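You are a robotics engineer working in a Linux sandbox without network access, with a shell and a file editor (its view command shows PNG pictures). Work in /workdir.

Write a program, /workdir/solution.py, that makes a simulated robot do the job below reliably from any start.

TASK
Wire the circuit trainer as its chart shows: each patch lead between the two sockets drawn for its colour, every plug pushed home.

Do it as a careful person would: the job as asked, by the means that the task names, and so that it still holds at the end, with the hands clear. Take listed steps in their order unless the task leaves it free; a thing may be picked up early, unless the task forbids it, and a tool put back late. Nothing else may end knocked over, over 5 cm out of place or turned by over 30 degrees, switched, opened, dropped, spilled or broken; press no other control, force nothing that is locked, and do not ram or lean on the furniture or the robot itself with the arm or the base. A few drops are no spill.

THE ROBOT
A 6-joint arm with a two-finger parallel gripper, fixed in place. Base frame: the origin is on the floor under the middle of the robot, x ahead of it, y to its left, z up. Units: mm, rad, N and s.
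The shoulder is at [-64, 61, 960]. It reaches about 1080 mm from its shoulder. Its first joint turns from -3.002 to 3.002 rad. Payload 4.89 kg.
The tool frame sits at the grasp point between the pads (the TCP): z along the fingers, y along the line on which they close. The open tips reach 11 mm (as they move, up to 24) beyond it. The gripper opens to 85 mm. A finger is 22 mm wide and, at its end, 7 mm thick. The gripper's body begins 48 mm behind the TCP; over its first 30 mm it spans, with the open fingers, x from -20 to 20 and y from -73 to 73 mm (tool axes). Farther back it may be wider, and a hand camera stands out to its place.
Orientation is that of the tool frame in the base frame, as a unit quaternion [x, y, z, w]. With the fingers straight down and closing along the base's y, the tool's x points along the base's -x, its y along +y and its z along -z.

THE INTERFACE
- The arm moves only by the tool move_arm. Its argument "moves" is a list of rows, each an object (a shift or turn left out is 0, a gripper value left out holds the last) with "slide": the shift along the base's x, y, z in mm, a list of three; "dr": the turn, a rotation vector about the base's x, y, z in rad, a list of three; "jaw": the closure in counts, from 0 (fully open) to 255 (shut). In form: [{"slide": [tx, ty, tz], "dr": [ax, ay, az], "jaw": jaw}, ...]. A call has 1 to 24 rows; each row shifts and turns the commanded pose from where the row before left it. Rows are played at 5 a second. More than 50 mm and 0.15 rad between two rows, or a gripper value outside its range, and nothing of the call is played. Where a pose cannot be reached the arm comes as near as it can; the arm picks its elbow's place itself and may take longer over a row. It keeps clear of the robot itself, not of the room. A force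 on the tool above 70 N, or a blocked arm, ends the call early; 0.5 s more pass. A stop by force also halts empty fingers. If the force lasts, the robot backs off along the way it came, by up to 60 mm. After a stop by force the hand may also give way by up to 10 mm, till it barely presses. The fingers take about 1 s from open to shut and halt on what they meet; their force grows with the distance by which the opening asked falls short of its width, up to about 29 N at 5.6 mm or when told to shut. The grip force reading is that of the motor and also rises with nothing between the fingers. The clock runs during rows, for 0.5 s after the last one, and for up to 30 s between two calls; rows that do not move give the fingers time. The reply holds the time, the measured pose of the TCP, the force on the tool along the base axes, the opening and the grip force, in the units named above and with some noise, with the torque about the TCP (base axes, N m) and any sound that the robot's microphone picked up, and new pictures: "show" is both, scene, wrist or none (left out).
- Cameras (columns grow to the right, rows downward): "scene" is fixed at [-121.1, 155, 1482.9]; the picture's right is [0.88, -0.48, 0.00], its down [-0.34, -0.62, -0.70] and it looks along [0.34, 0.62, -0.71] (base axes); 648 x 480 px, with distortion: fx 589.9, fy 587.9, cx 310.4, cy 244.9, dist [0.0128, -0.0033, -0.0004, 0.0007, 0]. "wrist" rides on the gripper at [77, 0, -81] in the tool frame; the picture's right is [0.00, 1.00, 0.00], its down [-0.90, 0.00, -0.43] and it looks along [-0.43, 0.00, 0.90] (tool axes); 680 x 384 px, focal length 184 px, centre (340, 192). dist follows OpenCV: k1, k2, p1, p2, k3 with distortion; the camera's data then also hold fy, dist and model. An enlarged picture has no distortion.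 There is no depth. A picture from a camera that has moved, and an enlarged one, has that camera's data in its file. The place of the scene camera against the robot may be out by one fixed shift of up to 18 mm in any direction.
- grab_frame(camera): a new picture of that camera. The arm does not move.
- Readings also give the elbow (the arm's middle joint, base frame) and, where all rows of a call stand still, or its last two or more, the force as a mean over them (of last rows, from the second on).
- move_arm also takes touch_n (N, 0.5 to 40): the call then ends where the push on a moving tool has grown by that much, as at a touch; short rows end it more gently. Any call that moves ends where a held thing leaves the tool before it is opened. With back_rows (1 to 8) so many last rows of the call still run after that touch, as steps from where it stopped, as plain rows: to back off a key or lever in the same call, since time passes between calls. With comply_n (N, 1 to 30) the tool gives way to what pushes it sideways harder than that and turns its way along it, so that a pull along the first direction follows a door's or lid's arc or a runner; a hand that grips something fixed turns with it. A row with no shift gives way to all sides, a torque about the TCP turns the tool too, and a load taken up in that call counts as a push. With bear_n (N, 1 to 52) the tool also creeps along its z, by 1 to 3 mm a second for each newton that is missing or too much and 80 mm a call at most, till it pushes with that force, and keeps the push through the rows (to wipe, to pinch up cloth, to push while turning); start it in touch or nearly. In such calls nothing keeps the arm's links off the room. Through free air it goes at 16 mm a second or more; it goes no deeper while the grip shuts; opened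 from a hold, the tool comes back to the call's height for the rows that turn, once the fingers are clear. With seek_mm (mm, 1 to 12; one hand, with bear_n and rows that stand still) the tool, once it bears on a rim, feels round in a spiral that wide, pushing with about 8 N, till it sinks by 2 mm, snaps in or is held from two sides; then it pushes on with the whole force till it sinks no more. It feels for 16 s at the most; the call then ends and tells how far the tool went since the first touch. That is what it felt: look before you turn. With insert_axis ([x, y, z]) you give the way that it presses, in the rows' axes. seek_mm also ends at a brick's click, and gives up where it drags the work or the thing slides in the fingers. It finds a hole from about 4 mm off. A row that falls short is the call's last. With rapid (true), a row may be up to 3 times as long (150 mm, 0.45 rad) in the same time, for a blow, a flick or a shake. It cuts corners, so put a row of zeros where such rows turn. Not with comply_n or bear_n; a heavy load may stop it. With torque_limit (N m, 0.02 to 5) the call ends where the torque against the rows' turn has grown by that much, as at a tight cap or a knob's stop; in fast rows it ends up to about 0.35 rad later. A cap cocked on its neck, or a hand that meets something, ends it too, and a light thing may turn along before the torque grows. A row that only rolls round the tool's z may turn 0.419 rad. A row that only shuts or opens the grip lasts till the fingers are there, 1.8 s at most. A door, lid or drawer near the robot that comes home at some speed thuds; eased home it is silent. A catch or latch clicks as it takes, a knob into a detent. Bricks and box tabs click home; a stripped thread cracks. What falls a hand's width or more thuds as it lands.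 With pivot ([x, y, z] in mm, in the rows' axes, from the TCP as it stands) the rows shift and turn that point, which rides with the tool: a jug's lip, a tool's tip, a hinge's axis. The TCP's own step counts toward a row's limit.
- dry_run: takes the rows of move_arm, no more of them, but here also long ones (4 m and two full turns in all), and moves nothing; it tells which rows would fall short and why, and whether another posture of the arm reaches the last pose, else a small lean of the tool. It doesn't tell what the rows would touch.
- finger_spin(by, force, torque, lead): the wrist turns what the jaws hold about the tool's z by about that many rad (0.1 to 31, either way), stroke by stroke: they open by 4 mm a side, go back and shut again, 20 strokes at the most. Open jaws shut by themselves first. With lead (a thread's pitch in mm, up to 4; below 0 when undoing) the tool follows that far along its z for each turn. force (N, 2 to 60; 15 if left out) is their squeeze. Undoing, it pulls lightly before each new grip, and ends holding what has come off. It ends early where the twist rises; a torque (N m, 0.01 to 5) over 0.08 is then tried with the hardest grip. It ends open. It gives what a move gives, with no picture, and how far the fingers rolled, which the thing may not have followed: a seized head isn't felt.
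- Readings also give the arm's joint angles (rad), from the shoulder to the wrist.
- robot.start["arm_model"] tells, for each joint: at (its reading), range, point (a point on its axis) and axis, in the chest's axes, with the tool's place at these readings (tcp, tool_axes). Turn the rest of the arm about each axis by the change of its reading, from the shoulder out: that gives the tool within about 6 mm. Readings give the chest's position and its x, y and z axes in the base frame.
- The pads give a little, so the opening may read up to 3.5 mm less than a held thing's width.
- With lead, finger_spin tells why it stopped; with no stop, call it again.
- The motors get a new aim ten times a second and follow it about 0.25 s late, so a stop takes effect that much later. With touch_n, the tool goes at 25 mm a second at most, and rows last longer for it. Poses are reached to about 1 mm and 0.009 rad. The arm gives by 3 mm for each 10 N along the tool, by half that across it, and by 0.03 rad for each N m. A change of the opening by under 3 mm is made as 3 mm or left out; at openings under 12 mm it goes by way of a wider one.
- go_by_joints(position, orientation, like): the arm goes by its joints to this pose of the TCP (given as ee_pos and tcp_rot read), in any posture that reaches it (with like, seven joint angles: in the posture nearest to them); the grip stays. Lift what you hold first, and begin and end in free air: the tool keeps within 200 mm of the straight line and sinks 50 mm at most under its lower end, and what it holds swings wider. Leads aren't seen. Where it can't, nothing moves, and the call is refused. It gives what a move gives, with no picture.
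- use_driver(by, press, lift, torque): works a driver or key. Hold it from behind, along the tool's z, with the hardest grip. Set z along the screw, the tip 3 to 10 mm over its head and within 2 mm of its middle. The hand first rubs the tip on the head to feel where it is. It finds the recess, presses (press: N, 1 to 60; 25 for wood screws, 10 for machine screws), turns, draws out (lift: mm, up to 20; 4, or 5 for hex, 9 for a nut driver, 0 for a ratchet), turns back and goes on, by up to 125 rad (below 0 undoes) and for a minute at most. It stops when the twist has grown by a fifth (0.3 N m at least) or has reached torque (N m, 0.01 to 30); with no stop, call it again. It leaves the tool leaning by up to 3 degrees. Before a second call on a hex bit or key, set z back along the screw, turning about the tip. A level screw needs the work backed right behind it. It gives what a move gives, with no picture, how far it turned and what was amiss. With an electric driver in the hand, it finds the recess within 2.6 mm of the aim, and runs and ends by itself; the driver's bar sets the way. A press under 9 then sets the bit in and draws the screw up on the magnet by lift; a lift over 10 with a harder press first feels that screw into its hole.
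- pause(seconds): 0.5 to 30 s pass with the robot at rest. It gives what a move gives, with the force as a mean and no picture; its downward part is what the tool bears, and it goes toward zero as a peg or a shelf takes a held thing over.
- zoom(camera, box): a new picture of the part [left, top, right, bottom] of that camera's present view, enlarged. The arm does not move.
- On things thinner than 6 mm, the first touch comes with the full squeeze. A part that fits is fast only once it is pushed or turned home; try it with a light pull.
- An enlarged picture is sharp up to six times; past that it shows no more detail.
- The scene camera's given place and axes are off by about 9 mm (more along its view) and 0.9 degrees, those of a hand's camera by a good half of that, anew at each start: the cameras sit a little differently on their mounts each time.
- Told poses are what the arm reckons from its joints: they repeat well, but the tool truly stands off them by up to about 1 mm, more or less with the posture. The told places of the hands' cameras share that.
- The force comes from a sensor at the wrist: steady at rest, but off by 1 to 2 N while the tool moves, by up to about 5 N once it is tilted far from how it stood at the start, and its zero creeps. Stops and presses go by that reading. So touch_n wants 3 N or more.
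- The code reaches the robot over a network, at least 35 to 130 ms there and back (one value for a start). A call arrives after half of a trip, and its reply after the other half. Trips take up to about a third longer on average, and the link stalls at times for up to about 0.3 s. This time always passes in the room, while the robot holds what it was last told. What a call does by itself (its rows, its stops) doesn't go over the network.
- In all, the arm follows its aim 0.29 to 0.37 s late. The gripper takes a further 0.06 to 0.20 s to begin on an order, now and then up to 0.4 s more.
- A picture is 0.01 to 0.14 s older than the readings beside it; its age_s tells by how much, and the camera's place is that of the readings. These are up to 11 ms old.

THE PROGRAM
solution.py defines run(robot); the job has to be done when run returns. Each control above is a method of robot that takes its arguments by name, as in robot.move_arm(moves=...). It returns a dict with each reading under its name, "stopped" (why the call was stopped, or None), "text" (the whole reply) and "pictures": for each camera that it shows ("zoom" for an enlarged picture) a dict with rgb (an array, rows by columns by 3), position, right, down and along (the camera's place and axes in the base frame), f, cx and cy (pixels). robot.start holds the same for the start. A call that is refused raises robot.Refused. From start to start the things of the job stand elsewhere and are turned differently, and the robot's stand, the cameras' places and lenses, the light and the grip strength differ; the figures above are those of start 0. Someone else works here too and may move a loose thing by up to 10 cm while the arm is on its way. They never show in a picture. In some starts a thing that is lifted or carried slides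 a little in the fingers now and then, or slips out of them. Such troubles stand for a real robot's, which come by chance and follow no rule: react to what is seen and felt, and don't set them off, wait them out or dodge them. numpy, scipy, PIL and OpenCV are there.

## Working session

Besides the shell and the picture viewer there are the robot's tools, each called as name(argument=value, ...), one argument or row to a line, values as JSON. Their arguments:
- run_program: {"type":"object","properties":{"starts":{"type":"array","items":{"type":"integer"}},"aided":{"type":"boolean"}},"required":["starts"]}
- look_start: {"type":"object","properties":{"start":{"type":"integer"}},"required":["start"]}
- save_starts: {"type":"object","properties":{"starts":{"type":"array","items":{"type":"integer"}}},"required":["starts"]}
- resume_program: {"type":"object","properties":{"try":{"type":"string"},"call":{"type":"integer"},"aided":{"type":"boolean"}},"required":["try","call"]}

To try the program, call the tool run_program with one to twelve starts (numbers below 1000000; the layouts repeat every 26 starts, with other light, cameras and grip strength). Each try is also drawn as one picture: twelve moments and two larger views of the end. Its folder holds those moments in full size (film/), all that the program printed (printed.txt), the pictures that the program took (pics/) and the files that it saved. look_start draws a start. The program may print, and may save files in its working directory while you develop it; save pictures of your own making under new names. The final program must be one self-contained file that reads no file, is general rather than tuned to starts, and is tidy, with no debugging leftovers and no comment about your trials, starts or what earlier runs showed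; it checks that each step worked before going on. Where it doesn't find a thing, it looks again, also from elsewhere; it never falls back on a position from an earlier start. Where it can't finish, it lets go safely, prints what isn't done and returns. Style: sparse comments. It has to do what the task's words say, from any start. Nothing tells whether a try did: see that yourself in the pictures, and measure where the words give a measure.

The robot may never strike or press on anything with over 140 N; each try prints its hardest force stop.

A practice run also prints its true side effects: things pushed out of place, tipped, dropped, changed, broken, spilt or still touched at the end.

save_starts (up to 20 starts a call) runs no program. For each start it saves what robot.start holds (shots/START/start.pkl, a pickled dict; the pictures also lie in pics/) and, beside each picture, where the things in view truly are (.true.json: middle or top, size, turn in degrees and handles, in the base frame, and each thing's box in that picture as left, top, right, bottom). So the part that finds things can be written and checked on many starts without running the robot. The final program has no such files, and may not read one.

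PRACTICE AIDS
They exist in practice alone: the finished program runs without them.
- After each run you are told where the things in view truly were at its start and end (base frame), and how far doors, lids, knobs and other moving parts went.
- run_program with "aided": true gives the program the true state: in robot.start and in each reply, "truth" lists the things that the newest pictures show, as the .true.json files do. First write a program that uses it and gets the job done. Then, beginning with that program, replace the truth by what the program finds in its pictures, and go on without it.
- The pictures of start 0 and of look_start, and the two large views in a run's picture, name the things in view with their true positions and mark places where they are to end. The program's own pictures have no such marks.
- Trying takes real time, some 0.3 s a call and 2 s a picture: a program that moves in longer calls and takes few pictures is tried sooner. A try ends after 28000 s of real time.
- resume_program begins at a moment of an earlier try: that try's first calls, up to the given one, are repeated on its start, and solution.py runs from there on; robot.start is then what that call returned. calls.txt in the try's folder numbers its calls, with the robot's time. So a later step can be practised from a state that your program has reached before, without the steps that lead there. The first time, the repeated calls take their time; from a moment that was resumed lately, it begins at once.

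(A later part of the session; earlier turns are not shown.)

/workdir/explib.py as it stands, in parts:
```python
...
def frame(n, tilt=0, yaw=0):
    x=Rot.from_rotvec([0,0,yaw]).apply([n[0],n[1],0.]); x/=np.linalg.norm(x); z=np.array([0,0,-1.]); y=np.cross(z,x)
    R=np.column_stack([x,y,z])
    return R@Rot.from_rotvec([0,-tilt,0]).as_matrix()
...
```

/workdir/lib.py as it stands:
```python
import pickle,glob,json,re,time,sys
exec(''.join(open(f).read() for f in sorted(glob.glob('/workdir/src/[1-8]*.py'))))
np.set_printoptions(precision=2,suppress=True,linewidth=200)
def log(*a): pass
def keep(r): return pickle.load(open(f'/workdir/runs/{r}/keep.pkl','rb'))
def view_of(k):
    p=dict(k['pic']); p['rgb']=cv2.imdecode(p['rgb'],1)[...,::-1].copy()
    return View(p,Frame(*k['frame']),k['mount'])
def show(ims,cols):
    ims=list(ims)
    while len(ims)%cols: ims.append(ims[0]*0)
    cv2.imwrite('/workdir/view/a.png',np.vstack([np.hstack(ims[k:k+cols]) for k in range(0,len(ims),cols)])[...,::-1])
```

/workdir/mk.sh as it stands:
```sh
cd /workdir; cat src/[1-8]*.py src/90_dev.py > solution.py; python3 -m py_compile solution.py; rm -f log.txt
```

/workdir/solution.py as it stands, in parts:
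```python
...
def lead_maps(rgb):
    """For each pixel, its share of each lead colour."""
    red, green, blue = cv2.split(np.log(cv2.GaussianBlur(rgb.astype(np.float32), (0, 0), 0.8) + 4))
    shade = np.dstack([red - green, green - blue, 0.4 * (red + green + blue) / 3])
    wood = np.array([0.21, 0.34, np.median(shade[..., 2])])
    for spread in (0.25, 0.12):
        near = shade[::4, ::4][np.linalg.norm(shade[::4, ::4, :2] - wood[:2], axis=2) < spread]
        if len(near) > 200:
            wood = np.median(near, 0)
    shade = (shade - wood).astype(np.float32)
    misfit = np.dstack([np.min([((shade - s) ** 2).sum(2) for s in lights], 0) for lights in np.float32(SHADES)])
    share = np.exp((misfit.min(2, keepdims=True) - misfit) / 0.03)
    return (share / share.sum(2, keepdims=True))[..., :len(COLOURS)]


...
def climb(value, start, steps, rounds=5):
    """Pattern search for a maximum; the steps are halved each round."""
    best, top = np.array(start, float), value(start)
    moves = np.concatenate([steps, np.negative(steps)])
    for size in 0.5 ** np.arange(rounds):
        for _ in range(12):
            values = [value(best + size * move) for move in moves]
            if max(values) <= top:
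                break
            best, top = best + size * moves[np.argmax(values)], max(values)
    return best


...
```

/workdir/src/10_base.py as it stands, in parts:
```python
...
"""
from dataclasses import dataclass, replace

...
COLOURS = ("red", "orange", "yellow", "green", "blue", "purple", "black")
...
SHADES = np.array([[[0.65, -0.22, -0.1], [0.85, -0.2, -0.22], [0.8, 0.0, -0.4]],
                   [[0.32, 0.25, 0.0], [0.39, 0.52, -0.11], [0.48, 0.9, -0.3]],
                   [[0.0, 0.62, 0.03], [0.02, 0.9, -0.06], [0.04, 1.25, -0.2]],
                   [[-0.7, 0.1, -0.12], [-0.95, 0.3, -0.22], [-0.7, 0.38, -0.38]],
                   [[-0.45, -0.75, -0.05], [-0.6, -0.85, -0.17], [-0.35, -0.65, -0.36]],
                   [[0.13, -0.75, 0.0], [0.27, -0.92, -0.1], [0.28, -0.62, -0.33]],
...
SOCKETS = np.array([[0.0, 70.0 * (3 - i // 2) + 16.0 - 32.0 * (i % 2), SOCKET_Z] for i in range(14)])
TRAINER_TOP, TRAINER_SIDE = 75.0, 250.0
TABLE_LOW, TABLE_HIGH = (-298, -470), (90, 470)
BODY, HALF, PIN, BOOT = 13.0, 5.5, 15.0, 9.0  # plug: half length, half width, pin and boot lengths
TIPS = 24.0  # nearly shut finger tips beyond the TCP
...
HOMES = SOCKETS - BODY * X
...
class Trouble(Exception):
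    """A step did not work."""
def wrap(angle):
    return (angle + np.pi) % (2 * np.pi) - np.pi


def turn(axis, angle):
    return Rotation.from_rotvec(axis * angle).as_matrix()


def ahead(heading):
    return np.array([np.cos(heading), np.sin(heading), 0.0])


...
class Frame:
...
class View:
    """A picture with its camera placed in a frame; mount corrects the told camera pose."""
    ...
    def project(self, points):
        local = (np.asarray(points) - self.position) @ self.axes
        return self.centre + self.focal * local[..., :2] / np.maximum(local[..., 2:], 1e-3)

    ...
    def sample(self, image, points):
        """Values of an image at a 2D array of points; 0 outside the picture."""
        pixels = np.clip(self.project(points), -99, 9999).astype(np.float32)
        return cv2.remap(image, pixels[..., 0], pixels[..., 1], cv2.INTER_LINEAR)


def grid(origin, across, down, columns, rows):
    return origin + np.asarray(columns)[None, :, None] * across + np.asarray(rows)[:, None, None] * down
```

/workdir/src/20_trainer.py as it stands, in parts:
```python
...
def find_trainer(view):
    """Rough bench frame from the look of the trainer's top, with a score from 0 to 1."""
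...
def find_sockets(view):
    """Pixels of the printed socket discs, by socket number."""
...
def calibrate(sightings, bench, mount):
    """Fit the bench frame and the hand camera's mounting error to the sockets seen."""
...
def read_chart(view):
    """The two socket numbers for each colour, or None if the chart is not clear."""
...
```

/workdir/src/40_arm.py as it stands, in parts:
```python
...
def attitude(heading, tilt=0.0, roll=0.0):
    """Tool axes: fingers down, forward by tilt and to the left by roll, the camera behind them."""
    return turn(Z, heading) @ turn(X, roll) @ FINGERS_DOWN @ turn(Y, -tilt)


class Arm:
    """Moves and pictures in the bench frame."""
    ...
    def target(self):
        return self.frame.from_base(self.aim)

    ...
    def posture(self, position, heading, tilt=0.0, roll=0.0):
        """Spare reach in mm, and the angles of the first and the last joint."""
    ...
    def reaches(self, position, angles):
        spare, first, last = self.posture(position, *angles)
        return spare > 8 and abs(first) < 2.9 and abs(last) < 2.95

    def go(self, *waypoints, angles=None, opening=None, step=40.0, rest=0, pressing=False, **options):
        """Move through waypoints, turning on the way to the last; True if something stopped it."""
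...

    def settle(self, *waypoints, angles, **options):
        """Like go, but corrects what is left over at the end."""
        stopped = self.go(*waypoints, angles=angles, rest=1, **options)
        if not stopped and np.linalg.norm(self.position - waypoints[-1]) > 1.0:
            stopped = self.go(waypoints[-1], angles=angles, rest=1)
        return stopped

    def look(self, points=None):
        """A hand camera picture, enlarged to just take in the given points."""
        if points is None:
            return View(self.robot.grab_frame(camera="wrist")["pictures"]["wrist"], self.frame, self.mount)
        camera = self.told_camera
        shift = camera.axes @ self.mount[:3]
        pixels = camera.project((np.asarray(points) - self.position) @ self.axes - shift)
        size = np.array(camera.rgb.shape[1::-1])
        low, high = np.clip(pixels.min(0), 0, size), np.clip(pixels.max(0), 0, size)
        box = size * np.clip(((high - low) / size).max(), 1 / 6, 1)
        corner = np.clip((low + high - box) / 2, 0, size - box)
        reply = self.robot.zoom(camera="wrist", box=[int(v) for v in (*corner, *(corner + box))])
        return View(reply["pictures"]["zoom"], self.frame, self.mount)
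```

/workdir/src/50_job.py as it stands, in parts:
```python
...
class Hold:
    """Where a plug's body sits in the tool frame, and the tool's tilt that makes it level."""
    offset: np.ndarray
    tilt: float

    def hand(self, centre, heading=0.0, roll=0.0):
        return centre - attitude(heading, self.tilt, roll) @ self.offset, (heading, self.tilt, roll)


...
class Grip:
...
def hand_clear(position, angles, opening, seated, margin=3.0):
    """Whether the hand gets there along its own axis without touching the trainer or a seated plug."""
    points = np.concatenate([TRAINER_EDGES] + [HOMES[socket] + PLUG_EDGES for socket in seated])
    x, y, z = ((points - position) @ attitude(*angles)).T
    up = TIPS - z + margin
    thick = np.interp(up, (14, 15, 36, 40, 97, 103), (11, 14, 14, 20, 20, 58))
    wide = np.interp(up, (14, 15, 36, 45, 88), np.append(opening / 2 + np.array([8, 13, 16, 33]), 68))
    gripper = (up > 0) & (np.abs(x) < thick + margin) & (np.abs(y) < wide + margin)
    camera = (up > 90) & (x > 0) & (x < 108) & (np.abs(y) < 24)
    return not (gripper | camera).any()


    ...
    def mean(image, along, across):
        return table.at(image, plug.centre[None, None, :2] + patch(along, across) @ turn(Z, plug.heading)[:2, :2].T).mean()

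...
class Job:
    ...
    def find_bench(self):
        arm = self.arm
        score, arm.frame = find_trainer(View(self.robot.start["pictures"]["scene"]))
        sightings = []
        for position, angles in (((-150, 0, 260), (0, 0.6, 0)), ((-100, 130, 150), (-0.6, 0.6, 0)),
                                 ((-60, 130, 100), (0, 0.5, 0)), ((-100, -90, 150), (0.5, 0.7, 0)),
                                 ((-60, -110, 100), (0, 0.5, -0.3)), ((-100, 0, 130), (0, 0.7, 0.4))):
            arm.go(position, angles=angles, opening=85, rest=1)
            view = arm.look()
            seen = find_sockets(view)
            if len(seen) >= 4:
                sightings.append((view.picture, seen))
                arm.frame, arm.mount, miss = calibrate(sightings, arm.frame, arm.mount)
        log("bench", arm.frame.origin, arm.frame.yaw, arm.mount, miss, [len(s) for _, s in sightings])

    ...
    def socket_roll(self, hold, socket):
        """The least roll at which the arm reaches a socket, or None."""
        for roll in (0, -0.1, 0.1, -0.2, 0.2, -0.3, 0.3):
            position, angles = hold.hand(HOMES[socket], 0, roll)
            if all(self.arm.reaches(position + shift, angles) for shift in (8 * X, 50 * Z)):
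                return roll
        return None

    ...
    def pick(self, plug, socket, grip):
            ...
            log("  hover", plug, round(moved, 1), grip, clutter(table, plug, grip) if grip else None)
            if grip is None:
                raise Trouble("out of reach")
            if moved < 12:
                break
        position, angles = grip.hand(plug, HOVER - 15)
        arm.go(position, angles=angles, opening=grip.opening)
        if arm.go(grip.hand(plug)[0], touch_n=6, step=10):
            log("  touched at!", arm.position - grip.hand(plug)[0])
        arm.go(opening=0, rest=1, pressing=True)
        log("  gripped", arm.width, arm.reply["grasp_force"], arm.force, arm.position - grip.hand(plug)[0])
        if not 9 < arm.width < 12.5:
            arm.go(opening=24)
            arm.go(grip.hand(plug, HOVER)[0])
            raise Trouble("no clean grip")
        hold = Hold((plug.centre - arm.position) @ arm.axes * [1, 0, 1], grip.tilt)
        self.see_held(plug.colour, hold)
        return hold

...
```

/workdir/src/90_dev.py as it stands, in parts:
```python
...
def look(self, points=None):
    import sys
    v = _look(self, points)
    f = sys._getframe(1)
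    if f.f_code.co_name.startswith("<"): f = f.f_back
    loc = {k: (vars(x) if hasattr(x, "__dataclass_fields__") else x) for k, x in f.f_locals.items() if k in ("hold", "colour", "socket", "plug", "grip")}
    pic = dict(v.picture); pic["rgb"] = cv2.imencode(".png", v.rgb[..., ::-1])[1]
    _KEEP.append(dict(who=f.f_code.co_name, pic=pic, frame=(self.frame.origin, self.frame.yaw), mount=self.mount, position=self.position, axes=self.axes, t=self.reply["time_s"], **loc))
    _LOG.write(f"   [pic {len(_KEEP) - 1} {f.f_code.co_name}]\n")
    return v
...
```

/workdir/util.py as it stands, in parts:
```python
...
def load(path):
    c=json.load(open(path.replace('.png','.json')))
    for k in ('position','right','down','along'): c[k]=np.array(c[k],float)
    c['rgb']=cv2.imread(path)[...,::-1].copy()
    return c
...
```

```bash
cd /workdir && mkdir -p old && cp -r src old/v1 && cat > src/30_plugs.py <<'EOF'


# ---------------------------------------------------------------- leads and plugs

@dataclass
class Plug:
    colour: str
    centre: np.ndarray  # of the body
    heading: float
    pitch: float = 0.0  # pin down
    score: float = 0.0

    @property
    def axes(self):
        return turn(Z, self.heading) @ turn(Y, self.pitch)


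def lattice(*ranges):
    return np.array(list(product(*ranges)), float)


def climb(value, start, steps, rounds=4):
    """Pattern search for a maximum; the steps are halved each round."""
    best = np.array(start, float)
    top = value(best)
    moves = np.concatenate([steps, np.negative(steps)])
    for size in 0.5 ** np.arange(rounds):
        for _ in range(12):
            values = [value(best + size * move) for move in moves]
            if max(values) <= top:
                break
            best, top = best + size * moves[np.argmax(values)], max(values)
    return best


def lead_maps(rgb):
    """For each pixel, its share of each lead colour."""
    red, green, blue = cv2.split(np.log(cv2.GaussianBlur(rgb.astype(np.float32), (0, 0), 0.8) + 4))
    shade = np.dstack([red - green, green - blue, 0.4 * (red + green + blue) / 3])
    wood = np.array([0.21, 0.34, np.median(shade[..., 2])])
    for spread in (0.25, 0.12):
        near = shade[::4, ::4][np.linalg.norm(shade[::4, ::4, :2] - wood[:2], axis=2) < spread]
        if len(near) > 200:
            wood = np.median(near, 0)
    shade = (shade - wood).astype(np.float32)
    misfit = np.dstack([np.min([((shade - s) ** 2).sum(2) for s in lights], 0) for lights in np.float32(SHADES)])
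    share = np.exp((misfit.min(2, keepdims=True) - misfit) / 0.03)
    return (share / share.sum(2, keepdims=True))[..., :len(COLOURS)]


PLUG_BODY = lattice((0.4 - BODY, BODY - 0.4), (0.4 - HALF, HALF - 0.4), (0.4 - HALF, HALF - 0.4))
PLUG_BOOT = np.array([[x, r * np.cos(a), r * np.sin(a)] for x, r in ((-BODY, 4.2), (-BODY - BOOT, 2.5))
                      for a in np.arange(8) * np.pi / 4])


def silhouette(view, centre, axes):
    """A plug's body and boot as a mask of the picture."""
    mask = np.zeros(view.rgb.shape[:2], np.uint8)
    for part in (PLUG_BODY, PLUG_BOOT):
        pixels = np.clip(view.project(centre + part @ axes.T), -9999, 9999)
        cv2.fillConvexPoly(mask, cv2.convexHull(np.int32(pixels * 16)), 255, cv2.LINE_AA, 4)
    return mask


def table_part(view, seated):
    """Where a hand camera picture looks at the table, past the gripper, the trainer and seated plugs."""
    rows, columns = np.indices(view.rgb.shape[:2])
    right, down = (columns - view.centre[0]) / view.focal[0], (rows - view.centre[1]) / view.focal[1]
    hidden = (down > 0.13) & (np.abs(right) < 0.62 + down)
    rays = np.dstack([right, down, np.ones_like(down)]) @ view.axes.T
    spots = view.position[:2] + rays[..., :2] * view.position[2] / np.maximum(-rays[..., 2:], 1e-3)
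    hidden |= ((spots < TABLE_LOW) | (spots > TABLE_HIGH)).any(2)
    behind = (spots[..., 0] + 1) / np.maximum(spots[..., 0] - view.position[0], 1e-3)
    hidden |= (behind > 0) & (np.abs(spots[..., 1] + behind * (view.position[1] - spots[..., 1])) < TRAINER_SIDE + 8)
    for socket in seated:
        hidden |= cv2.dilate(silhouette(view, HOMES[socket], np.eye(3)), np.ones((5, 5))) > 0
    return ~hidden


class Leads:
    """Where the leads lie, as far as some pictures agree."""

    def __init__(self, views, seated):
        self.views = views
        self.maps = [np.dstack([lead_maps(view.rgb), np.ones(view.rgb.shape[:2], np.float32)])
                     * table_part(view, seated)[..., None] for view in views]
        self.halves = [(m[..., :4].copy(), m[..., 4:].copy()) for m in self.maps]

    def shares(self, points):
        """Each colour's share at a 2D array of points, and where they are seen at all."""
        total, count, least = 0, 0, 1
        for view, halves in zip(self.views, self.halves):
            values = np.dstack([view.sample(half, points) for half in halves])
            seen = values[..., -1:] > 0.99
            total, count = total + values[..., :-1] * seen, count + seen
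            least = np.minimum(least, values[..., :-1].sum(2, keepdims=True) + ~seen)
        return np.clip(3 * total / np.maximum(count, 1) - 1, 0, least).astype(np.float32), count[..., 0] > 0

    def plugs(self, colours, low=TABLE_LOW, high=TABLE_HIGH, height=HALF):
        """Plug-shaped things of each colour at a height, best first."""
        shares, seen = self.shares(grid(height * Z, X, Y, np.arange(low[0], high[0]), np.arange(low[1], high[1])))
        bare = np.float32(seen - shares.sum(2))
        return {colour: [Plug(colour, np.append(spot + low, height), heading, 0.0, score)
                         for spot, heading, score in plug_shapes(shares[..., COLOURS.index(colour)].copy(), bare)]
                for colour in colours}

    def locate(self, rough):
        """The full pose of the plug near a rough one, or None."""
        colour, middle = rough.colour, rough.centre[:2]
        found = [plug for height in np.arange(HALF, 60, 5)
                 for plug in self.plugs([colour], middle - 55, middle + 55, height)[colour]]
        if not found:
            return None
        plug = max(found, key=lambda p: p.score - np.linalg.norm(p.centre - rough.centre) / 150)
        evidence = [m[..., COLOURS.index(colour)] + m[..., :-1].sum(2) - m[..., -1] for m in self.maps]

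        def masks(p):
            return [silhouette(view, p[:3], Plug(colour, p[:3], *p[3:]).axes) for view in self.views]

        def match(p):
            return sum(cv2.sumElems(cv2.multiply(e, mask, dtype=cv2.CV_32F))[0] for e, mask in zip(evidence, masks(p)))

        area = max(sum(mask.sum() for mask in masks(np.r_[plug.centre, plug.heading, 0])), 1)
        p = climb(lambda p: match(p) / area - 0.05 * abs(p[4]) - 0.1 * max(HALF + BODY * abs(p[4]) - p[2], 0),
                  np.r_[plug.centre, plug.heading, 0], np.r_[np.diag([2, 2, 2, 0.1, 0.1]), [[0, 0, 2, 0, 0.15]]])
        return Plug(colour, p[:3], p[3], p[4], match(p) / area)

    def cable(self, plug):
        """Points along a plug's cable, each with the heading there."""
        point, heading, pitch = plug.centre - (BODY + BOOT) * plug.axes[:, 0], plug.heading, plug.pitch
        bends = lattice(np.linspace(-0.6, 0.6, 13), np.linspace(-0.4, 0.4, 5))
        path = []
        for _ in range(22):
            ways = -np.array([Plug("", point, heading + a, pitch + b).axes[:, 0] for a, b in bends])
            probes = point + ways[:, None] * np.array([4, 8, 12, 16])[:, None]
            probes[..., 2] = np.maximum(probes[..., 2], 2)
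            scores = self.shares(probes)[0][..., COLOURS.index(plug.colour)].mean(1) - 0.15 * np.abs(bends).sum(1)
            best = scores.argmax()
            if scores[best] < 0.2:
                break
            point, heading, pitch = probes[best, :2].mean(0), heading + bends[best, 0], pitch + bends[best, 1]
            pitch = max(pitch, (2 - point[2]) / 16)
            path.append((point, heading))
        return path


def plug_shapes(own, bare):
    """Place, heading and score of the plug outlines in a map with 1 mm cells."""
    spots = np.argwhere(cv2.blur(own, (7, 7))[::2, ::2] > 0.55)[:30000, ::-1] * 2.0
    if not len(spots):
        return []
    evidence = own - bare
    parts = [(evidence, 0.7, lattice(np.linspace(-11.5, 11.5, 8), (-4, -1.5, 1.5, 4))),
             (evidence, 0.2, lattice((-20, -17, -14), (-1.8, 1.8))),
             (evidence, 0.1, lattice((-24, -27, -30), (0,))),
             (own, -0.35, lattice(np.linspace(-12, 12, 5), (-10, 10))),
             (own, -0.3, lattice((17, 20), (-4.5, -3.5, 3.5, 4.5))),
             (own, -0.15, lattice((33, 37), (-2, 0, 2))),
             (own, -0.15, lattice((-23, -26), (-6, 6)))]
    headings = np.arange(-np.pi, np.pi, np.pi / 36)
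    scores = np.array([sum(weight * cv2.remap(image, np.float32(spots[:, None] + offsets @ turn(Z, h)[:2, :2].T),
                                              None, cv2.INTER_LINEAR).mean(1)
                           for image, weight, offsets in parts) for h in headings])
    found = []
    for k in np.argsort(-scores.max(0)):
        if scores[:, k].max() < 0.3 or len(found) == 4:
            break
        gaps = [np.abs((spots[k] - spot) @ turn(Z, heading)[:2, :2]) for spot, heading, _ in found]
        if all(along > 22 or across > 9 for along, across in gaps):
            found.append((spots[k], headings[scores[:, k].argmax()], scores[:, k].max()))
    return found


def plug_edges(slant):
    """Groups of edge points of a plug seen from behind and above, and their normals in the picture."""
    down = np.array([np.cos(slant), 0, np.sin(slant)])
    bevel, end, base = 1.6, 2.5, 4.15
    arc, rear = np.linspace(-1, 1, 8), -BODY - BOOT
    groups = [
        [(np.array([BODY - bevel, 3.5 * a, HALF - bevel]) + bevel * down, (0, 1)) for a in arc],
        [((BODY + PIN - 2) * X + 2 * (np.cos(a) * down + np.sin(a) * Y), (np.sin(a), np.cos(a))) for a in 1.2 * arc],
        [((rear, end * np.sin(a), end * np.cos(a)), (0.6 * np.sin(a), np.cos(a))) for a in arc],
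        [((rear, end * np.sin(a), -end * np.cos(a)), (0.6 * np.sin(a), -np.cos(a)))
         for a in np.sign(arc) * 0.75 + 0.65 * arc],
        [(np.array([bevel - BODY, np.sign(a) * 3.85 + a, bevel - HALF]) - (bevel - 0.45 * a * a) * down, (0.8 * a, -1))
         for a in arc],
        [((-BODY, base * np.sin(a), base * np.cos(a)), (0.6 * np.sin(a), np.cos(a))) for a in arc],
        *([((rear + t * BOOT, side * (end + t * (base - end)), -0.3), (side, -0.2)) for t in 0.3 + 0.3 * arc]
          for side in (-1, 1))]
    normals = np.array([[normal for _, normal in group] for group in groups], float)
    return (np.array([[point for point, _ in group] for group in groups], float),
            normals / np.linalg.norm(normals, axis=2, keepdims=True))


class CloseUp:
    """Matches a plug's edges in a picture taken from behind it, near an expected pose."""
    WEIGHTS = np.array([3, 3, 2, 2, 2, 1, 1, 1]) / 15
    CHANNELS = np.float32([[0.58, 0.58, 0.58], [1.4, -1.4, 0], [0.8, 0.8, -1.6]])

    def __init__(self, view, centre, axes):
        self.view, self.centre, self.axes = view, centre, axes
        ray = (centre - view.position) @ axes
        self.slant = np.arctan2(ray[0], -ray[2])
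        image = np.log(view.rgb.astype(np.float32) + 6) @ self.CHANNELS.T
        self.slopes = {blur: [cv2.Sobel(cv2.GaussianBlur(image, (0, 0), blur), -1, dx, 1 - dx, ksize=1) * blur
                              for dx in (1, 0)] for blur in (1.0, 2.5)}

    def match(self, shifts, pitch, blur=1.0):
        points, normals = plug_edges(self.slant + pitch)
        placed = self.centre + (points.reshape(-1, 3) @ turn(Y, pitch).T + shifts[:, None]) @ self.axes.T
        across = sum(self.view.sample(slope, placed).reshape(-1, *points.shape) * normals[..., k, None]
                     for k, slope in enumerate(self.slopes[blur]))
        return np.sqrt(np.linalg.norm(across.mean(2), axis=2)) @ self.WEIGHTS

    def held(self):
        """Shift and pitch against the expected pose, and how well the edges match."""
        ways = turn(Y, -self.slant).T  # down the picture, across it, toward the camera
        shifts = lattice(np.arange(-9, 9, 0.33), np.arange(-1.5, 2.1, 0.5), (-4, 0, 4))
        pitches = np.arange(-0.5, 0.5, 0.03)
        scores = np.array([self.match(shifts @ ways, pitch, 2.5) for pitch in pitches]) - 0.0003 * shifts[:, 2] ** 2
        row, column = np.unravel_index(scores.argmax(), scores.shape)
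        pose = np.append(shifts[column], pitches[row])
        steps = np.r_[np.diag([0.3, 0.3, 1.5, 0.02]), [[0, 0, 1.5, 0.02], [0.15, 0, 1.5, 0.02]]]
        for blur in (2.5, 1.0):
            pose = climb(lambda p: self.match(p[None, :3] @ ways, p[3], blur)[0] - 0.0003 * p[2] ** 2, pose, steps, 3)
        return pose[:3] @ ways, pose[3], self.match(pose[None, :3] @ ways, pose[3])[0]

    def gap(self, colour):
        """How far a plug stands out from the expected pose along its axis, or None if it is not there."""
        shifts = lattice(np.arange(-12, 1.5, 0.25), (-0.5, 0, 0.5), (0,))
        shift = shifts[self.match(shifts, 0.0, 2.5).argmax()]
        top = self.centre + (shift + lattice(range(-20, 11, 2), (-1.5, 1.5), (3.5,))) @ self.axes.T
        own = self.view.sample(lead_maps(self.view.rgb)[..., COLOURS.index(colour)].copy(), top[None])
        return -shift[0] if own.mean() > 0.5 else None
EOF
sed -i 's/^from dataclasses import dataclass, replace$/from dataclasses import dataclass\nfrom itertools import product/' src/10_base.py
cat > src/50_grips.py <<'EOF'


# ---------------------------------------------------------------- grips

TRAINER_EDGES = np.concatenate([
    lattice((0,), np.arange(-TRAINER_SIDE, TRAINER_SIDE + 1, 5), (3, 20, 40, 60, TRAINER_TOP)),
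    lattice((28,), np.arange(-TRAINER_SIDE, TRAINER_SIDE + 1, 5), (108,)),
    lattice(range(0, 95, 5), (-TRAINER_SIDE, TRAINER_SIDE), (3, 20, 40, 60, TRAINER_TOP))])
PLUG_CORNERS = lattice((-24, -13, -4, 4), (-HALF, HALF), (-HALF, HALF))
LEANS = sorted((abs(tilt - 0.15) + 3 * abs(roll) + 3 * abs(skew), tilt, roll, skew) for tilt, roll, skew in product(
    (-0.15, 0.0, 0.15, 0.3, 0.45, 0.6, 0.7), (0, -0.08, 0.08, -0.15, 0.15), (0, -0.1, 0.1, -0.2, 0.2)))
APPROACH = 90.0


@dataclass
class Hold:
    """Where a plug's body sits in the tool frame, and the tool's tilt that makes it level."""
    offset: np.ndarray
    tilt: float

    @classmethod
    def usual(cls, tilt, back=0.0):
        tips = np.array([9.5 - 11 * np.cos(tilt) - back, 0, 11 * abs(np.sin(tilt)) - 4.5])
        return cls(TIPS * Z - tips @ attitude(0, tilt), tilt)

    @property
    def axes(self):
        return attitude(0, self.tilt).T

    @property
    def fit_to_push(self):
        corner = (np.array([-11, 0, TIPS]) - self.offset) @ self.axes
        return -0.02 < self.tilt < 0.8 and -6 < corner[0] < BODY - 1 and 8 < self.offset[2] < TIPS + 5

    def hand(self, centre, heading=0.0, roll=0.0):
        return centre - attitude(heading, self.tilt, roll) @ self.offset, (heading, self.tilt, roll)


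@dataclass
class Grip:
    """A pose of the hand to shut at, with the opening to get there."""
    position: np.ndarray
    angles: tuple
    opening: float
    cost: float = 0.0
    on_cable: bool = False

    @property
    def axes(self):
        return attitude(*self.angles)

    def away(self, distance):
        return self.position - distance * self.axes[:, 2]

    def keep_above(self, floor):
        corners = self.position + lattice((-11, 11), (-self.opening / 2 - 7, self.opening / 2 + 7), (TIPS,)) @ self.axes.T
        self.position = self.position + max(floor - corners[:, 2].min(), 0) * Z
        return self

    def clears(self, seated, margin=3.0):
        """Whether the hand gets there along its own axis without touching the trainer or a seated plug."""
        points = np.concatenate([TRAINER_EDGES] + [HOMES[socket] + PLUG_CORNERS for socket in seated])
        x, y, z = ((points - self.position) @ self.axes).T
        up = TIPS - z + margin
        thick = np.interp(up, (14, 15, 36, 40, 97, 103), (11, 14, 14, 20, 20, 58))
        wide = np.interp(up, (5, 15, 36, 45, 88), np.append(self.opening / 2 + np.array([8, 13, 16, 33]), 68))
        gripper = (up > 0) & (np.abs(x) < thick + margin) & (np.abs(y) < wide + margin)
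        camera = (up > 90) & (x > 0) & (x < 108) & (np.abs(y) < 24)
        return not (gripper | camera).any()

    def blockage(self, leads, colour):
        """How much of the leads lies in the way of the fingers, from 0 to 1."""
        half, own = self.opening / 2, COLOURS.index(colour)
        across = np.r_[0, 3, (half + 4) / 2 + 2, half + np.array([0.5, 2.5, 4.5, 6.5, 9, 11.5])]
        columns = lattice(np.linspace(-11, 11, 9), np.r_[across, -across], (TIPS,))
        ups = np.arange(0, 66, 2.2)
        shares = leads.shares(self.position + (columns[:, None] - ups[:, None] * Z) @ self.axes.T)[0]
        wide = np.abs(columns[:, 1:2])
        shares[wide[:, 0] < half, :, own] = 0
        in_way = (shares.sum(2) * (ups >= 2 * (wide - half - 7))).max(1)
        return in_way.mean()
EOF
cat > src/60_job.py <<'EOF'


# ---------------------------------------------------------------- the job

CARRY_Z = 110.0


class Job:
    def __init__(self, robot):
        self.robot = robot
        self.arm = Arm(robot)
        self.wiring = {}
        self.seated = {}
        self.overview = None
        self.loose = {}
        self.setbacks = []

    def free_sockets(self, colour):
        return [s for s in self.wiring[colour] if s not in self.seated]

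    def setbacks_near(self, point, radius):
        return sum(np.linalg.norm((point - other)[:2]) < radius for other in self.setbacks)

    def find_bench(self):
        arm = self.arm
        score, arm.frame = find_trainer(View(self.robot.start["pictures"]["scene"]))
        sightings = []
        for position, angles in (((-150, 0, 260), (0, 0.6, 0)), ((-100, 130, 150), (-0.6, 0.6, 0)),
                                 ((-60, 130, 100), (0, 0.5, 0)), ((-100, -90, 150), (0.5, 0.7, 0)),
                                 ((-60, -110, 100), (0, 0.5, -0.3)), ((-100, 0, 130), (0, 0.7, 0.4))):
            arm.go(position, angles=angles, opening=85, rest=1)
            view = arm.look()
            seen = find_sockets(view)
            if len(seen) >= 4:
                sightings.append((view.picture, seen))
                arm.frame, arm.mount, miss = calibrate(sightings, arm.frame, arm.mount)
        log("bench", arm.frame.origin, arm.frame.yaw, arm.mount, miss, [len(s) for _, s in sightings])

    def study_chart(self):
        self.arm.go((-70, 0, 460), angles=(0, 0.85, 0), rest=1)
        self.wiring = read_chart(self.arm.look([[x, y, z] for x, z in ((110, 100), (230, 450)) for y in (-300, 300)]))

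    def survey(self):
        arm = self.arm
        arm.go((-110, 0, 290), angles=(0, 0, 0), opening=24, rest=1)
        self.overview = Leads([arm.look(lattice((-300, 60), (-30 * side, 460 * side), (0,))) for side in (1, -1)],
                              self.seated)
        found = self.overview.plugs([colour for colour in COLOURS if self.free_sockets(colour)])
        self.loose = {colour: sorted(plugs[:len(self.free_sockets(colour))], key=lambda p: -p.centre[1])
                      for colour, plugs in found.items()}

    def choose(self):
        """The plug to take next, and its socket."""
        options = []
        for colour, plugs in self.loose.items():
            sockets = self.free_sockets(colour)
            for plug, socket in zip(plugs, sockets):
                travel = SOCKETS[sockets, 1].mean() - np.mean([p.centre[1] for p in plugs])
                grip = Grip(*Hold.usual(0.0).hand(plug.centre, plug.heading), 20)
                cost = 8 * grip.blockage(self.overview, colour) + 4 * (1 - plug.score) + abs(travel) / 200
                cost += self.setbacks_near(plug.centre, 25) + (not grip.clears(self.seated))
                if len(sockets) == 1:
                    cost -= 2
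                elif (socket == sockets[0]) != (travel > 0):
                    cost += 1.5
                if abs(plug.centre[1]) < TRAINER_SIDE:
                    cost -= np.clip((plug.centre[0] + 90) / 40, 0, 1)
                options.append((cost, plug, socket))
        if not options:
            raise Trouble("no loose plug is in sight")
        return min(options, key=lambda option: option[0])[1:]

    def inspect(self, plug):
        """The leads around a plug, seen from three sides."""
        arm = self.arm
        for share in np.arange(0, 1, 0.1):
            middle = (1 - share) * np.array([min(plug.centre[0], -50), plug.centre[1], 160]) + share * np.array([-100, 0, 160])
            stations = [(middle + (-50, 110, 0), (0, 0.3, 0)), (middle + (-50, -110, 0), (0, 0.3, 0)),
                        (middle + (55, 0, 0), (0, 0, 0))]
            if all(arm.reaches(*station) for station in stations):
                break
        field = plug.centre + lattice((-115, 45), (-60, 60), (0,)) @ plug.axes.T
        views = []
        for position, angles in stations:
            arm.go(position, angles=angles, rest=1)
            views.append(arm.look(field))
        return Leads(views, self.seated)

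    def socket_roll(self, hold, socket):
        """The least roll at which the arm reaches a socket, or None."""
        for roll in (0, -0.1, 0.1, -0.2, 0.2, -0.3, 0.3):
            position, angles = hold.hand(HOMES[socket], 0, roll)
            if all(self.arm.reaches(position + shift, angles) for shift in (8 * X, 50 * Z)):
                return roll
        return None

    def possible(self, grip):
        return grip.clears(self.seated) and all(self.arm.reaches(grip.away(d), grip.angles) for d in (0, APPROACH))

    def body_grips(self, plug, socket):
        tilts = set()
        for cost, tilt, roll, skew in LEANS:
            angles = (plug.heading + skew, tilt, roll)
            axes = attitude(*angles)
            hold = Hold.usual(tilt + plug.pitch)
            if tilt in tilts or not self.possible(Grip(plug.centre - axes @ hold.offset, angles, 18)):
                continue
            tilts.add(tilt)
            cost += 1.5 * (not 0.1 < hold.tilt < 0.75 or self.socket_roll(hold, socket) is None) * (
                0.2 if -0.02 < hold.tilt <= 0.1 else 1)
            for back, side, opening, floor in product((0, 5, 10), (0, -2, 2), (23, 18), (1, 4)):
                if abs(side) < opening / 2 - 7:
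                    position = plug.centre - axes @ (Hold.usual(hold.tilt, back).offset + side * Y)
                    extra = 0.04 * back + 0.05 * abs(side) + 0.03 * (23 - opening) + 0.05 * floor
                    yield Grip(position, angles, opening, cost + extra).keep_above(floor)

    def cable_grips(self, path):
        for k, (point, heading) in list(enumerate(path))[2::2]:
            for tilt, way in product((0, 0.3), (0, np.pi)):
                angles = (heading + way, tilt, 0)
                position = point - (TIPS - 6) * attitude(*angles)[:, 2]
                yield Grip(position, angles, 15, 2.0 + 0.04 * k + tilt + 0.1 * way, True).keep_above(0.5)

    def plan_grip(self, leads, plug, socket):
        best = None
        grips = [*self.body_grips(plug, socket), *self.cable_grips(leads.cable(plug))]
        for grip in sorted(grips, key=lambda g: g.cost):
            if best and grip.cost > best.cost:
                break
            if self.possible(grip):
                grip.block = grip.blockage(leads, plug.colour)
                grip.cost += 15 * grip.block + self.setbacks_near(grip.position, 15)
                if best is None or grip.cost < best.cost:
                    best = grip
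        if best is None:
            raise Trouble("no way to take the plug")
        return best

    def take(self, grip):
        arm = self.arm
        arm.go(grip.away(APPROACH), angles=grip.angles, opening=grip.opening, rest=1)
        arm.go(grip.away(45))
        if arm.go(grip.position, touch_n=6, step=10):
            log("  touched at!", arm.position - grip.position)
            if np.linalg.norm(arm.position - grip.position) > 4:
                raise Trouble("the fingers met something")
        arm.go(opening=0, rest=1, pressing=True)
        log("  gripped", arm.width, arm.reply["grasp_force"], arm.force, arm.position - grip.position)
        if arm.width < (1 if grip.on_cable else 7):
            raise Trouble("the fingers shut on nothing")

    def carry(self, *waypoints, **options):
        """Move with a lead in the hand, minding that it does not catch."""
        width = self.arm.width
        stopped = self.arm.go(*waypoints, touch_n=7, step=20, **options)
        if self.arm.width < 0.4 * width:
            raise Trouble("the lead slipped out")
        if stopped:
            log("  caught!", self.arm.position, self.arm.force, self.arm.reply["stopped"])
        return not stopped

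    def lay_down(self, plug, grip):
        """Put a lead down again so that its plug lies free."""
        arm, own = self.arm, COLOURS.index(plug.colour)
        spots = lattice(range(-240, -109, 10), plug.centre[1] + np.arange(-120, 121, 15), np.linspace(-1.6, 1.6, 9))
        ground = lattice(range(-40, 31, 5), range(-24, 25, 4), (HALF,))
        shares, seen = self.overview.shares(np.array([(x, y, 0) + ground @ turn(Z, h).T for x, y, h in spots]))
        costs = 20 * (shares.sum(2) - 0.7 * shares[..., own] + ~seen).mean(1) + 0.3 * np.abs(wrap(spots[:, 2] - plug.heading))
        costs += np.linalg.norm(spots[:, :2] - plug.centre[:2], axis=1) / 200 + np.maximum(spots[:, 0] + 170, 0) / 100
        anchors = [HOMES[s] for s in self.wiring[plug.colour] if s in self.seated]
        for x, y, heading in spots[np.argsort(costs)]:
            swing = heading - plug.heading
            position = (x, y, HALF) + turn(Z, swing) @ (grip.position - plug.centre)
            goal = Grip(position, (grip.angles[0] + swing, *grip.angles[1:]), 23).keep_above(3)
            tail = (x, y, 0) - 70 * ahead(heading)
            if (self.possible(goal) and tail[0] > TABLE_LOW[0] and np.hypot(*((x, y) - plug.centre[:2])) > 40
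                    and all(np.linalg.norm(tail - anchor) < 260 for anchor in anchors)):
                log("  lay down at", x, y, heading)
                if self.carry(goal.position * (1, 1, 0) + arm.target[2] * Z, angles=goal.angles):
                    self.carry(goal.position)
                break
        self.let_go()

    def let_go(self):
        """Lower what is held, open, and lift the hand clear."""
        arm = self.arm
        if 1 < arm.width < 14 and arm.position[2] > 45 and arm.position[0] < -60:
            arm.go(arm.target * (1, 1, 0) + 35 * Z, touch_n=5, step=20)
        arm.go(opening=23)
        arm.go(arm.target - max(130 - arm.target[2], 0) * arm.axes[:, 2])

    def see_hold(self, colour, hold, socket=None):
        """Measure how the plug sits between the fingers."""
        arm = self.arm
        centre, axes = arm.position + arm.axes @ hold.offset, arm.axes @ hold.axes
        view = arm.look(centre + np.array([[-34, 0, 0], [44, 0, 0]]) @ axes.T)
        shift, pitch, match = CloseUp(view, centre, axes).held()
        log("  in hand", shift, np.degrees(pitch), match)
        return Hold(hold.offset + hold.axes @ shift, hold.tilt + pitch)

    def line_up(self, colour, hold, socket):
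        """Bring the pin before its socket, until two looks agree on the hold; None if it will not do."""
        arm = self.arm
        for gap, above in ((70, 55), (14, 0), (24, 6), (14, 0), (30, 12), (14, 0)):
            roll = self.socket_roll(hold, socket)
            if roll is None or not hold.fit_to_push:
                return None
            position, angles = hold.hand(HOMES[socket] + (-PIN - gap, 0, above), 0, roll)
            over = [np.append(position[:2], arm.target[2])] if arm.target[2] - position[2] > 25 else []
            if over and not self.carry(*over, angles=angles) or not self.carry(position, angles=angles, rest=1):
                return None
            before, hold = hold, self.see_hold(colour, hold, socket)
            tips = [h.offset + (BODY + PIN) * h.axes[:, 0] for h in (before, hold)]
            if gap < 50 and np.linalg.norm(tips[1] - tips[0]) < 1.5 and abs(hold.tilt - before.tilt) < 0.03:
                return Hold((hold.offset + before.offset) / 2, (hold.tilt + before.tilt) / 2)
        return None

    def push_in(self, hold, socket):
        """True if the pin went into the socket far enough to stay."""
        arm = self.arm
        home, angles = hold.hand(HOMES[socket], 0, self.socket_roll(hold, socket))
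        arm.go(home - (PIN + 9) * X, angles=angles, rest=1)
        arm.go(home - (PIN + 3) * X, step=3, rest=1, touch_n=9)
        rest = arm.force
        lag = (arm.target - arm.position) * (0, 1, 1)
        goal = home + lag
        if arm.go(goal - (PIN + 2) * X, goal - 8 * X, touch_n=10, step=4) and arm.position[0] < home[0] - 11:
            log("  missed!", arm.position - home, arm.force - rest)
            arm.go(bear_n=10, seek_mm=4, insert_axis=ahead(arm.frame.yaw).tolist(), rest=4)
            log("  sought", arm.position - home, arm.force - rest, arm.reply["stopped"])
            goal[1:] = arm.position[1:]
        log("  entered", arm.position - home, arm.force - rest)
        if arm.position[0] > home[0] - 12:
            arm.go(goal + 8 * X, step=4, rest=2, pressing=True)
            log("  pushed", arm.position - home, arm.force - rest, "!" * int(arm.position[0] < home[0] - 2))
        if arm.position[0] > home[0] - 5:
            arm.go(goal + (arm.position[0] - home[0] + 1) * X, pressing=True)
            return True
        arm.go(goal - (PIN + 14) * X, step=8, rest=1)
        return False

    def gap(self, socket, colour):
        """How far the plug stands out of a socket, or None if it is not in it."""
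        return CloseUp(self.arm.look(HOMES[socket] + [[-45, 0, 0], [25, 0, 0]]), HOMES[socket], np.eye(3)).gap(colour)

    def seat(self, colour, hold, socket):
        """Plug in what is held; False if it is still in the hand."""
        arm = self.arm
        for _ in range(2):
            hold = self.line_up(colour, hold, socket)
            if hold is None:
                return False
            if self.push_in(hold, socket):
                arm.go(opening=20)
                arm.go(arm.target - 50 * arm.axes[:, 2], rest=1)
                gap = self.gap(socket, colour)
                log("  seated", gap, "!" * int(gap is None or gap > 1.5))
                if gap is not None:
                    self.seated[socket] = colour
                return True
        return False

    def wire_one(self):
        arm = self.arm
        self.survey()
        rough, socket = self.choose()
        log(arm.reply["time_s"], rough.colour, "->", socket, rough.centre, rough.heading, rough.score)
        self.setbacks.append(rough.centre)
        leads = self.inspect(rough)
        plug = leads.locate(rough)
        if plug is None or plug.score < 0.4:
            raise Trouble("the plug is not where it was")
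        grip = self.plan_grip(leads, plug, socket)
        log("  plug", plug.centre, plug.heading, plug.pitch, plug.score, "grip", grip.position - plug.centre, np.array(grip.angles), grip.opening, grip.cost, grip.block, "cable!" * grip.on_cable)
        self.setbacks[-1] = grip.position
        self.take(grip)
        hold = Hold((plug.centre - arm.position) @ arm.axes * (1, 0, 1), grip.angles[1] + plug.pitch)
        lifted = grip.away(APPROACH)
        if self.carry(lifted, (min(lifted[0], -70), lifted[1], CARRY_Z + 20)):
            if not grip.on_cable and arm.width < 12.5 and self.seat(plug.colour, hold, socket):
                self.setbacks.pop()
                return
            log("  laying down!")
            self.carry(np.append(arm.target[:2], CARRY_Z + 20))
        self.lay_down(plug, grip)

    def run(self):
        self.find_bench()
        self.study_chart()
        for _ in range(24):
            if len(self.seated) == 14:
                break
            try:
                self.wire_one()
            except Trouble as trouble:
                log("  TROUBLE", trouble)
                self.let_go()
        self.arm.go((-110, 0, 200), angles=(0, 0, 0), rest=1)
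        self.arm.look(lattice((-250, 20), (-280, 280), (0,)))
        print("seated", len(self.seated))


def run(robot):
    Job(robot).run()
EOF
rm src/50_job.py
python3 - <<'EOF'
s=open('/workdir/src/40_arm.py').read()
s=s.replace('''        return spare > 8 and abs(first) < 2.9 and abs(last) < 2.95''','''        return 8 < spare < 0.6 * self.span and abs(first) < 2.9 and abs(last) < 2.95''')
a=s.index('    def settle('); b=s.index('    def look(')
s=s[:a]+s[b:]
open('/workdir/src/40_arm.py','w').write(s)
s=open('/workdir/src/90_dev.py').read()
s=s.replace('"plug", "grip")}','"plug", "grip")}\n    me = f.f_locals.get("self"); loc["seated"] = dict(getattr(me, "seated", {}))')
open('/workdir/src/90_dev.py','w').write(s)
EOF
cat > t4.py <<'EOF'
from lib import *
out=[]
for r in ('010_start0','010_start13'):
    K=keep(r)
    for i,k in enumerate(K):
        if k['who']=='see_held' and K[i-2]['who']=='pick':
            h=Hold(**k['hold']); t=time.time()
            s,p,m=CloseUp(view_of(k),k['position']+k['axes']@h.offset,k['axes']@h.axes).held()
            q=K[i+4]; g=CloseUp(view_of(q),HOMES[q['socket']],np.eye(3)).gap(q['colour'])
            print(k['colour'],s,round(np.degrees(p),1),round(m,2),round(time.time()-t,2),g)
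import pickle
class R: start=pickle.load(open('shots/0/start.pkl','rb'))
a=Arm(R); a.frame=Frame(*K[0]['frame']); print(a.span,[a.posture(np.array(p),0,0.3)[0] for p in ((-300,440,160),(-200,300,160),(-100,0,160))])
EOF
python3 t4.py
```

```text
purple [0.07 0.5  0.05] -0.6 0.77 0.68 -0.0
purple [-0.14  0.35  1.31] 2.6 0.76 0.6 5.25
black [-0.47  0.5   0.58] -0.3 0.92 0.57 -0.0
black [0.23 0.35 0.64] -0.3 0.94 0.59 -0.0
blue [-0.38  0.42  1.13] 0.0 0.85 0.6 -0.0
blue [-0.05  0.57  0.9 ] 0.9 0.83 0.57 -0.0
yellow [ 0.25  0.77 -0.12] -0.6 0.89 0.58 -0.0
red [ 0.32  0.22 -0.7 ] -1.7 0.89 0.58 0.25
red [-0.56  0.42 -0.04] -0.9 0.93 0.56 -0.0
orange [3.04 0.42 0.53] 0.0 0.76 0.56 0.25
yellow [0.14 1.22 0.61] -0.3 0.9 0.58 -0.0
yellow [-1.21  0.72  1.43] 3.7 0.92 0.55 6.5
black [-0.19  0.72  1.28] 0.0 0.98 0.57 -0.0
purple [-0.59  0.65  0.97] -0.3 0.77 0.54 -0.0
purple [-0.07  0.92  0.75] -0.3 0.76 0.58 -0.0
blue [-0.25  1.    1.09] 0.0 0.86 0.55 -0.0
blue [0.38 0.93 1.74] 0.6 0.82 0.57 -0.25
green [-1.    0.85  0.95] 0.3 0.82 0.56 -0.0
green [-7.98  0.57  1.12] -1.1 0.73 0.56 6.25
red [-0.26  1.07  1.23] 0.0 0.91 0.52 -0.25
black [-0.71  0.93  1.36] 0.0 0.93 0.55 -0.25
red [-3.69  0.8   4.09] 6.9 0.92 0.55 8.0
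orange [-1.43  0.73  0.3 ] -0.9 0.89 0.58 2.25
817.0326529008697 [np.float64(647.2013860979287), np.float64(527.001905892265), np.float64(249.46520275677528)]
```

```bash
cd /workdir && sed -i 's/0.6 \* self.span/0.7 * self.span/' src/40_arm.py && sh mk.sh
```

```text
(no output)
```

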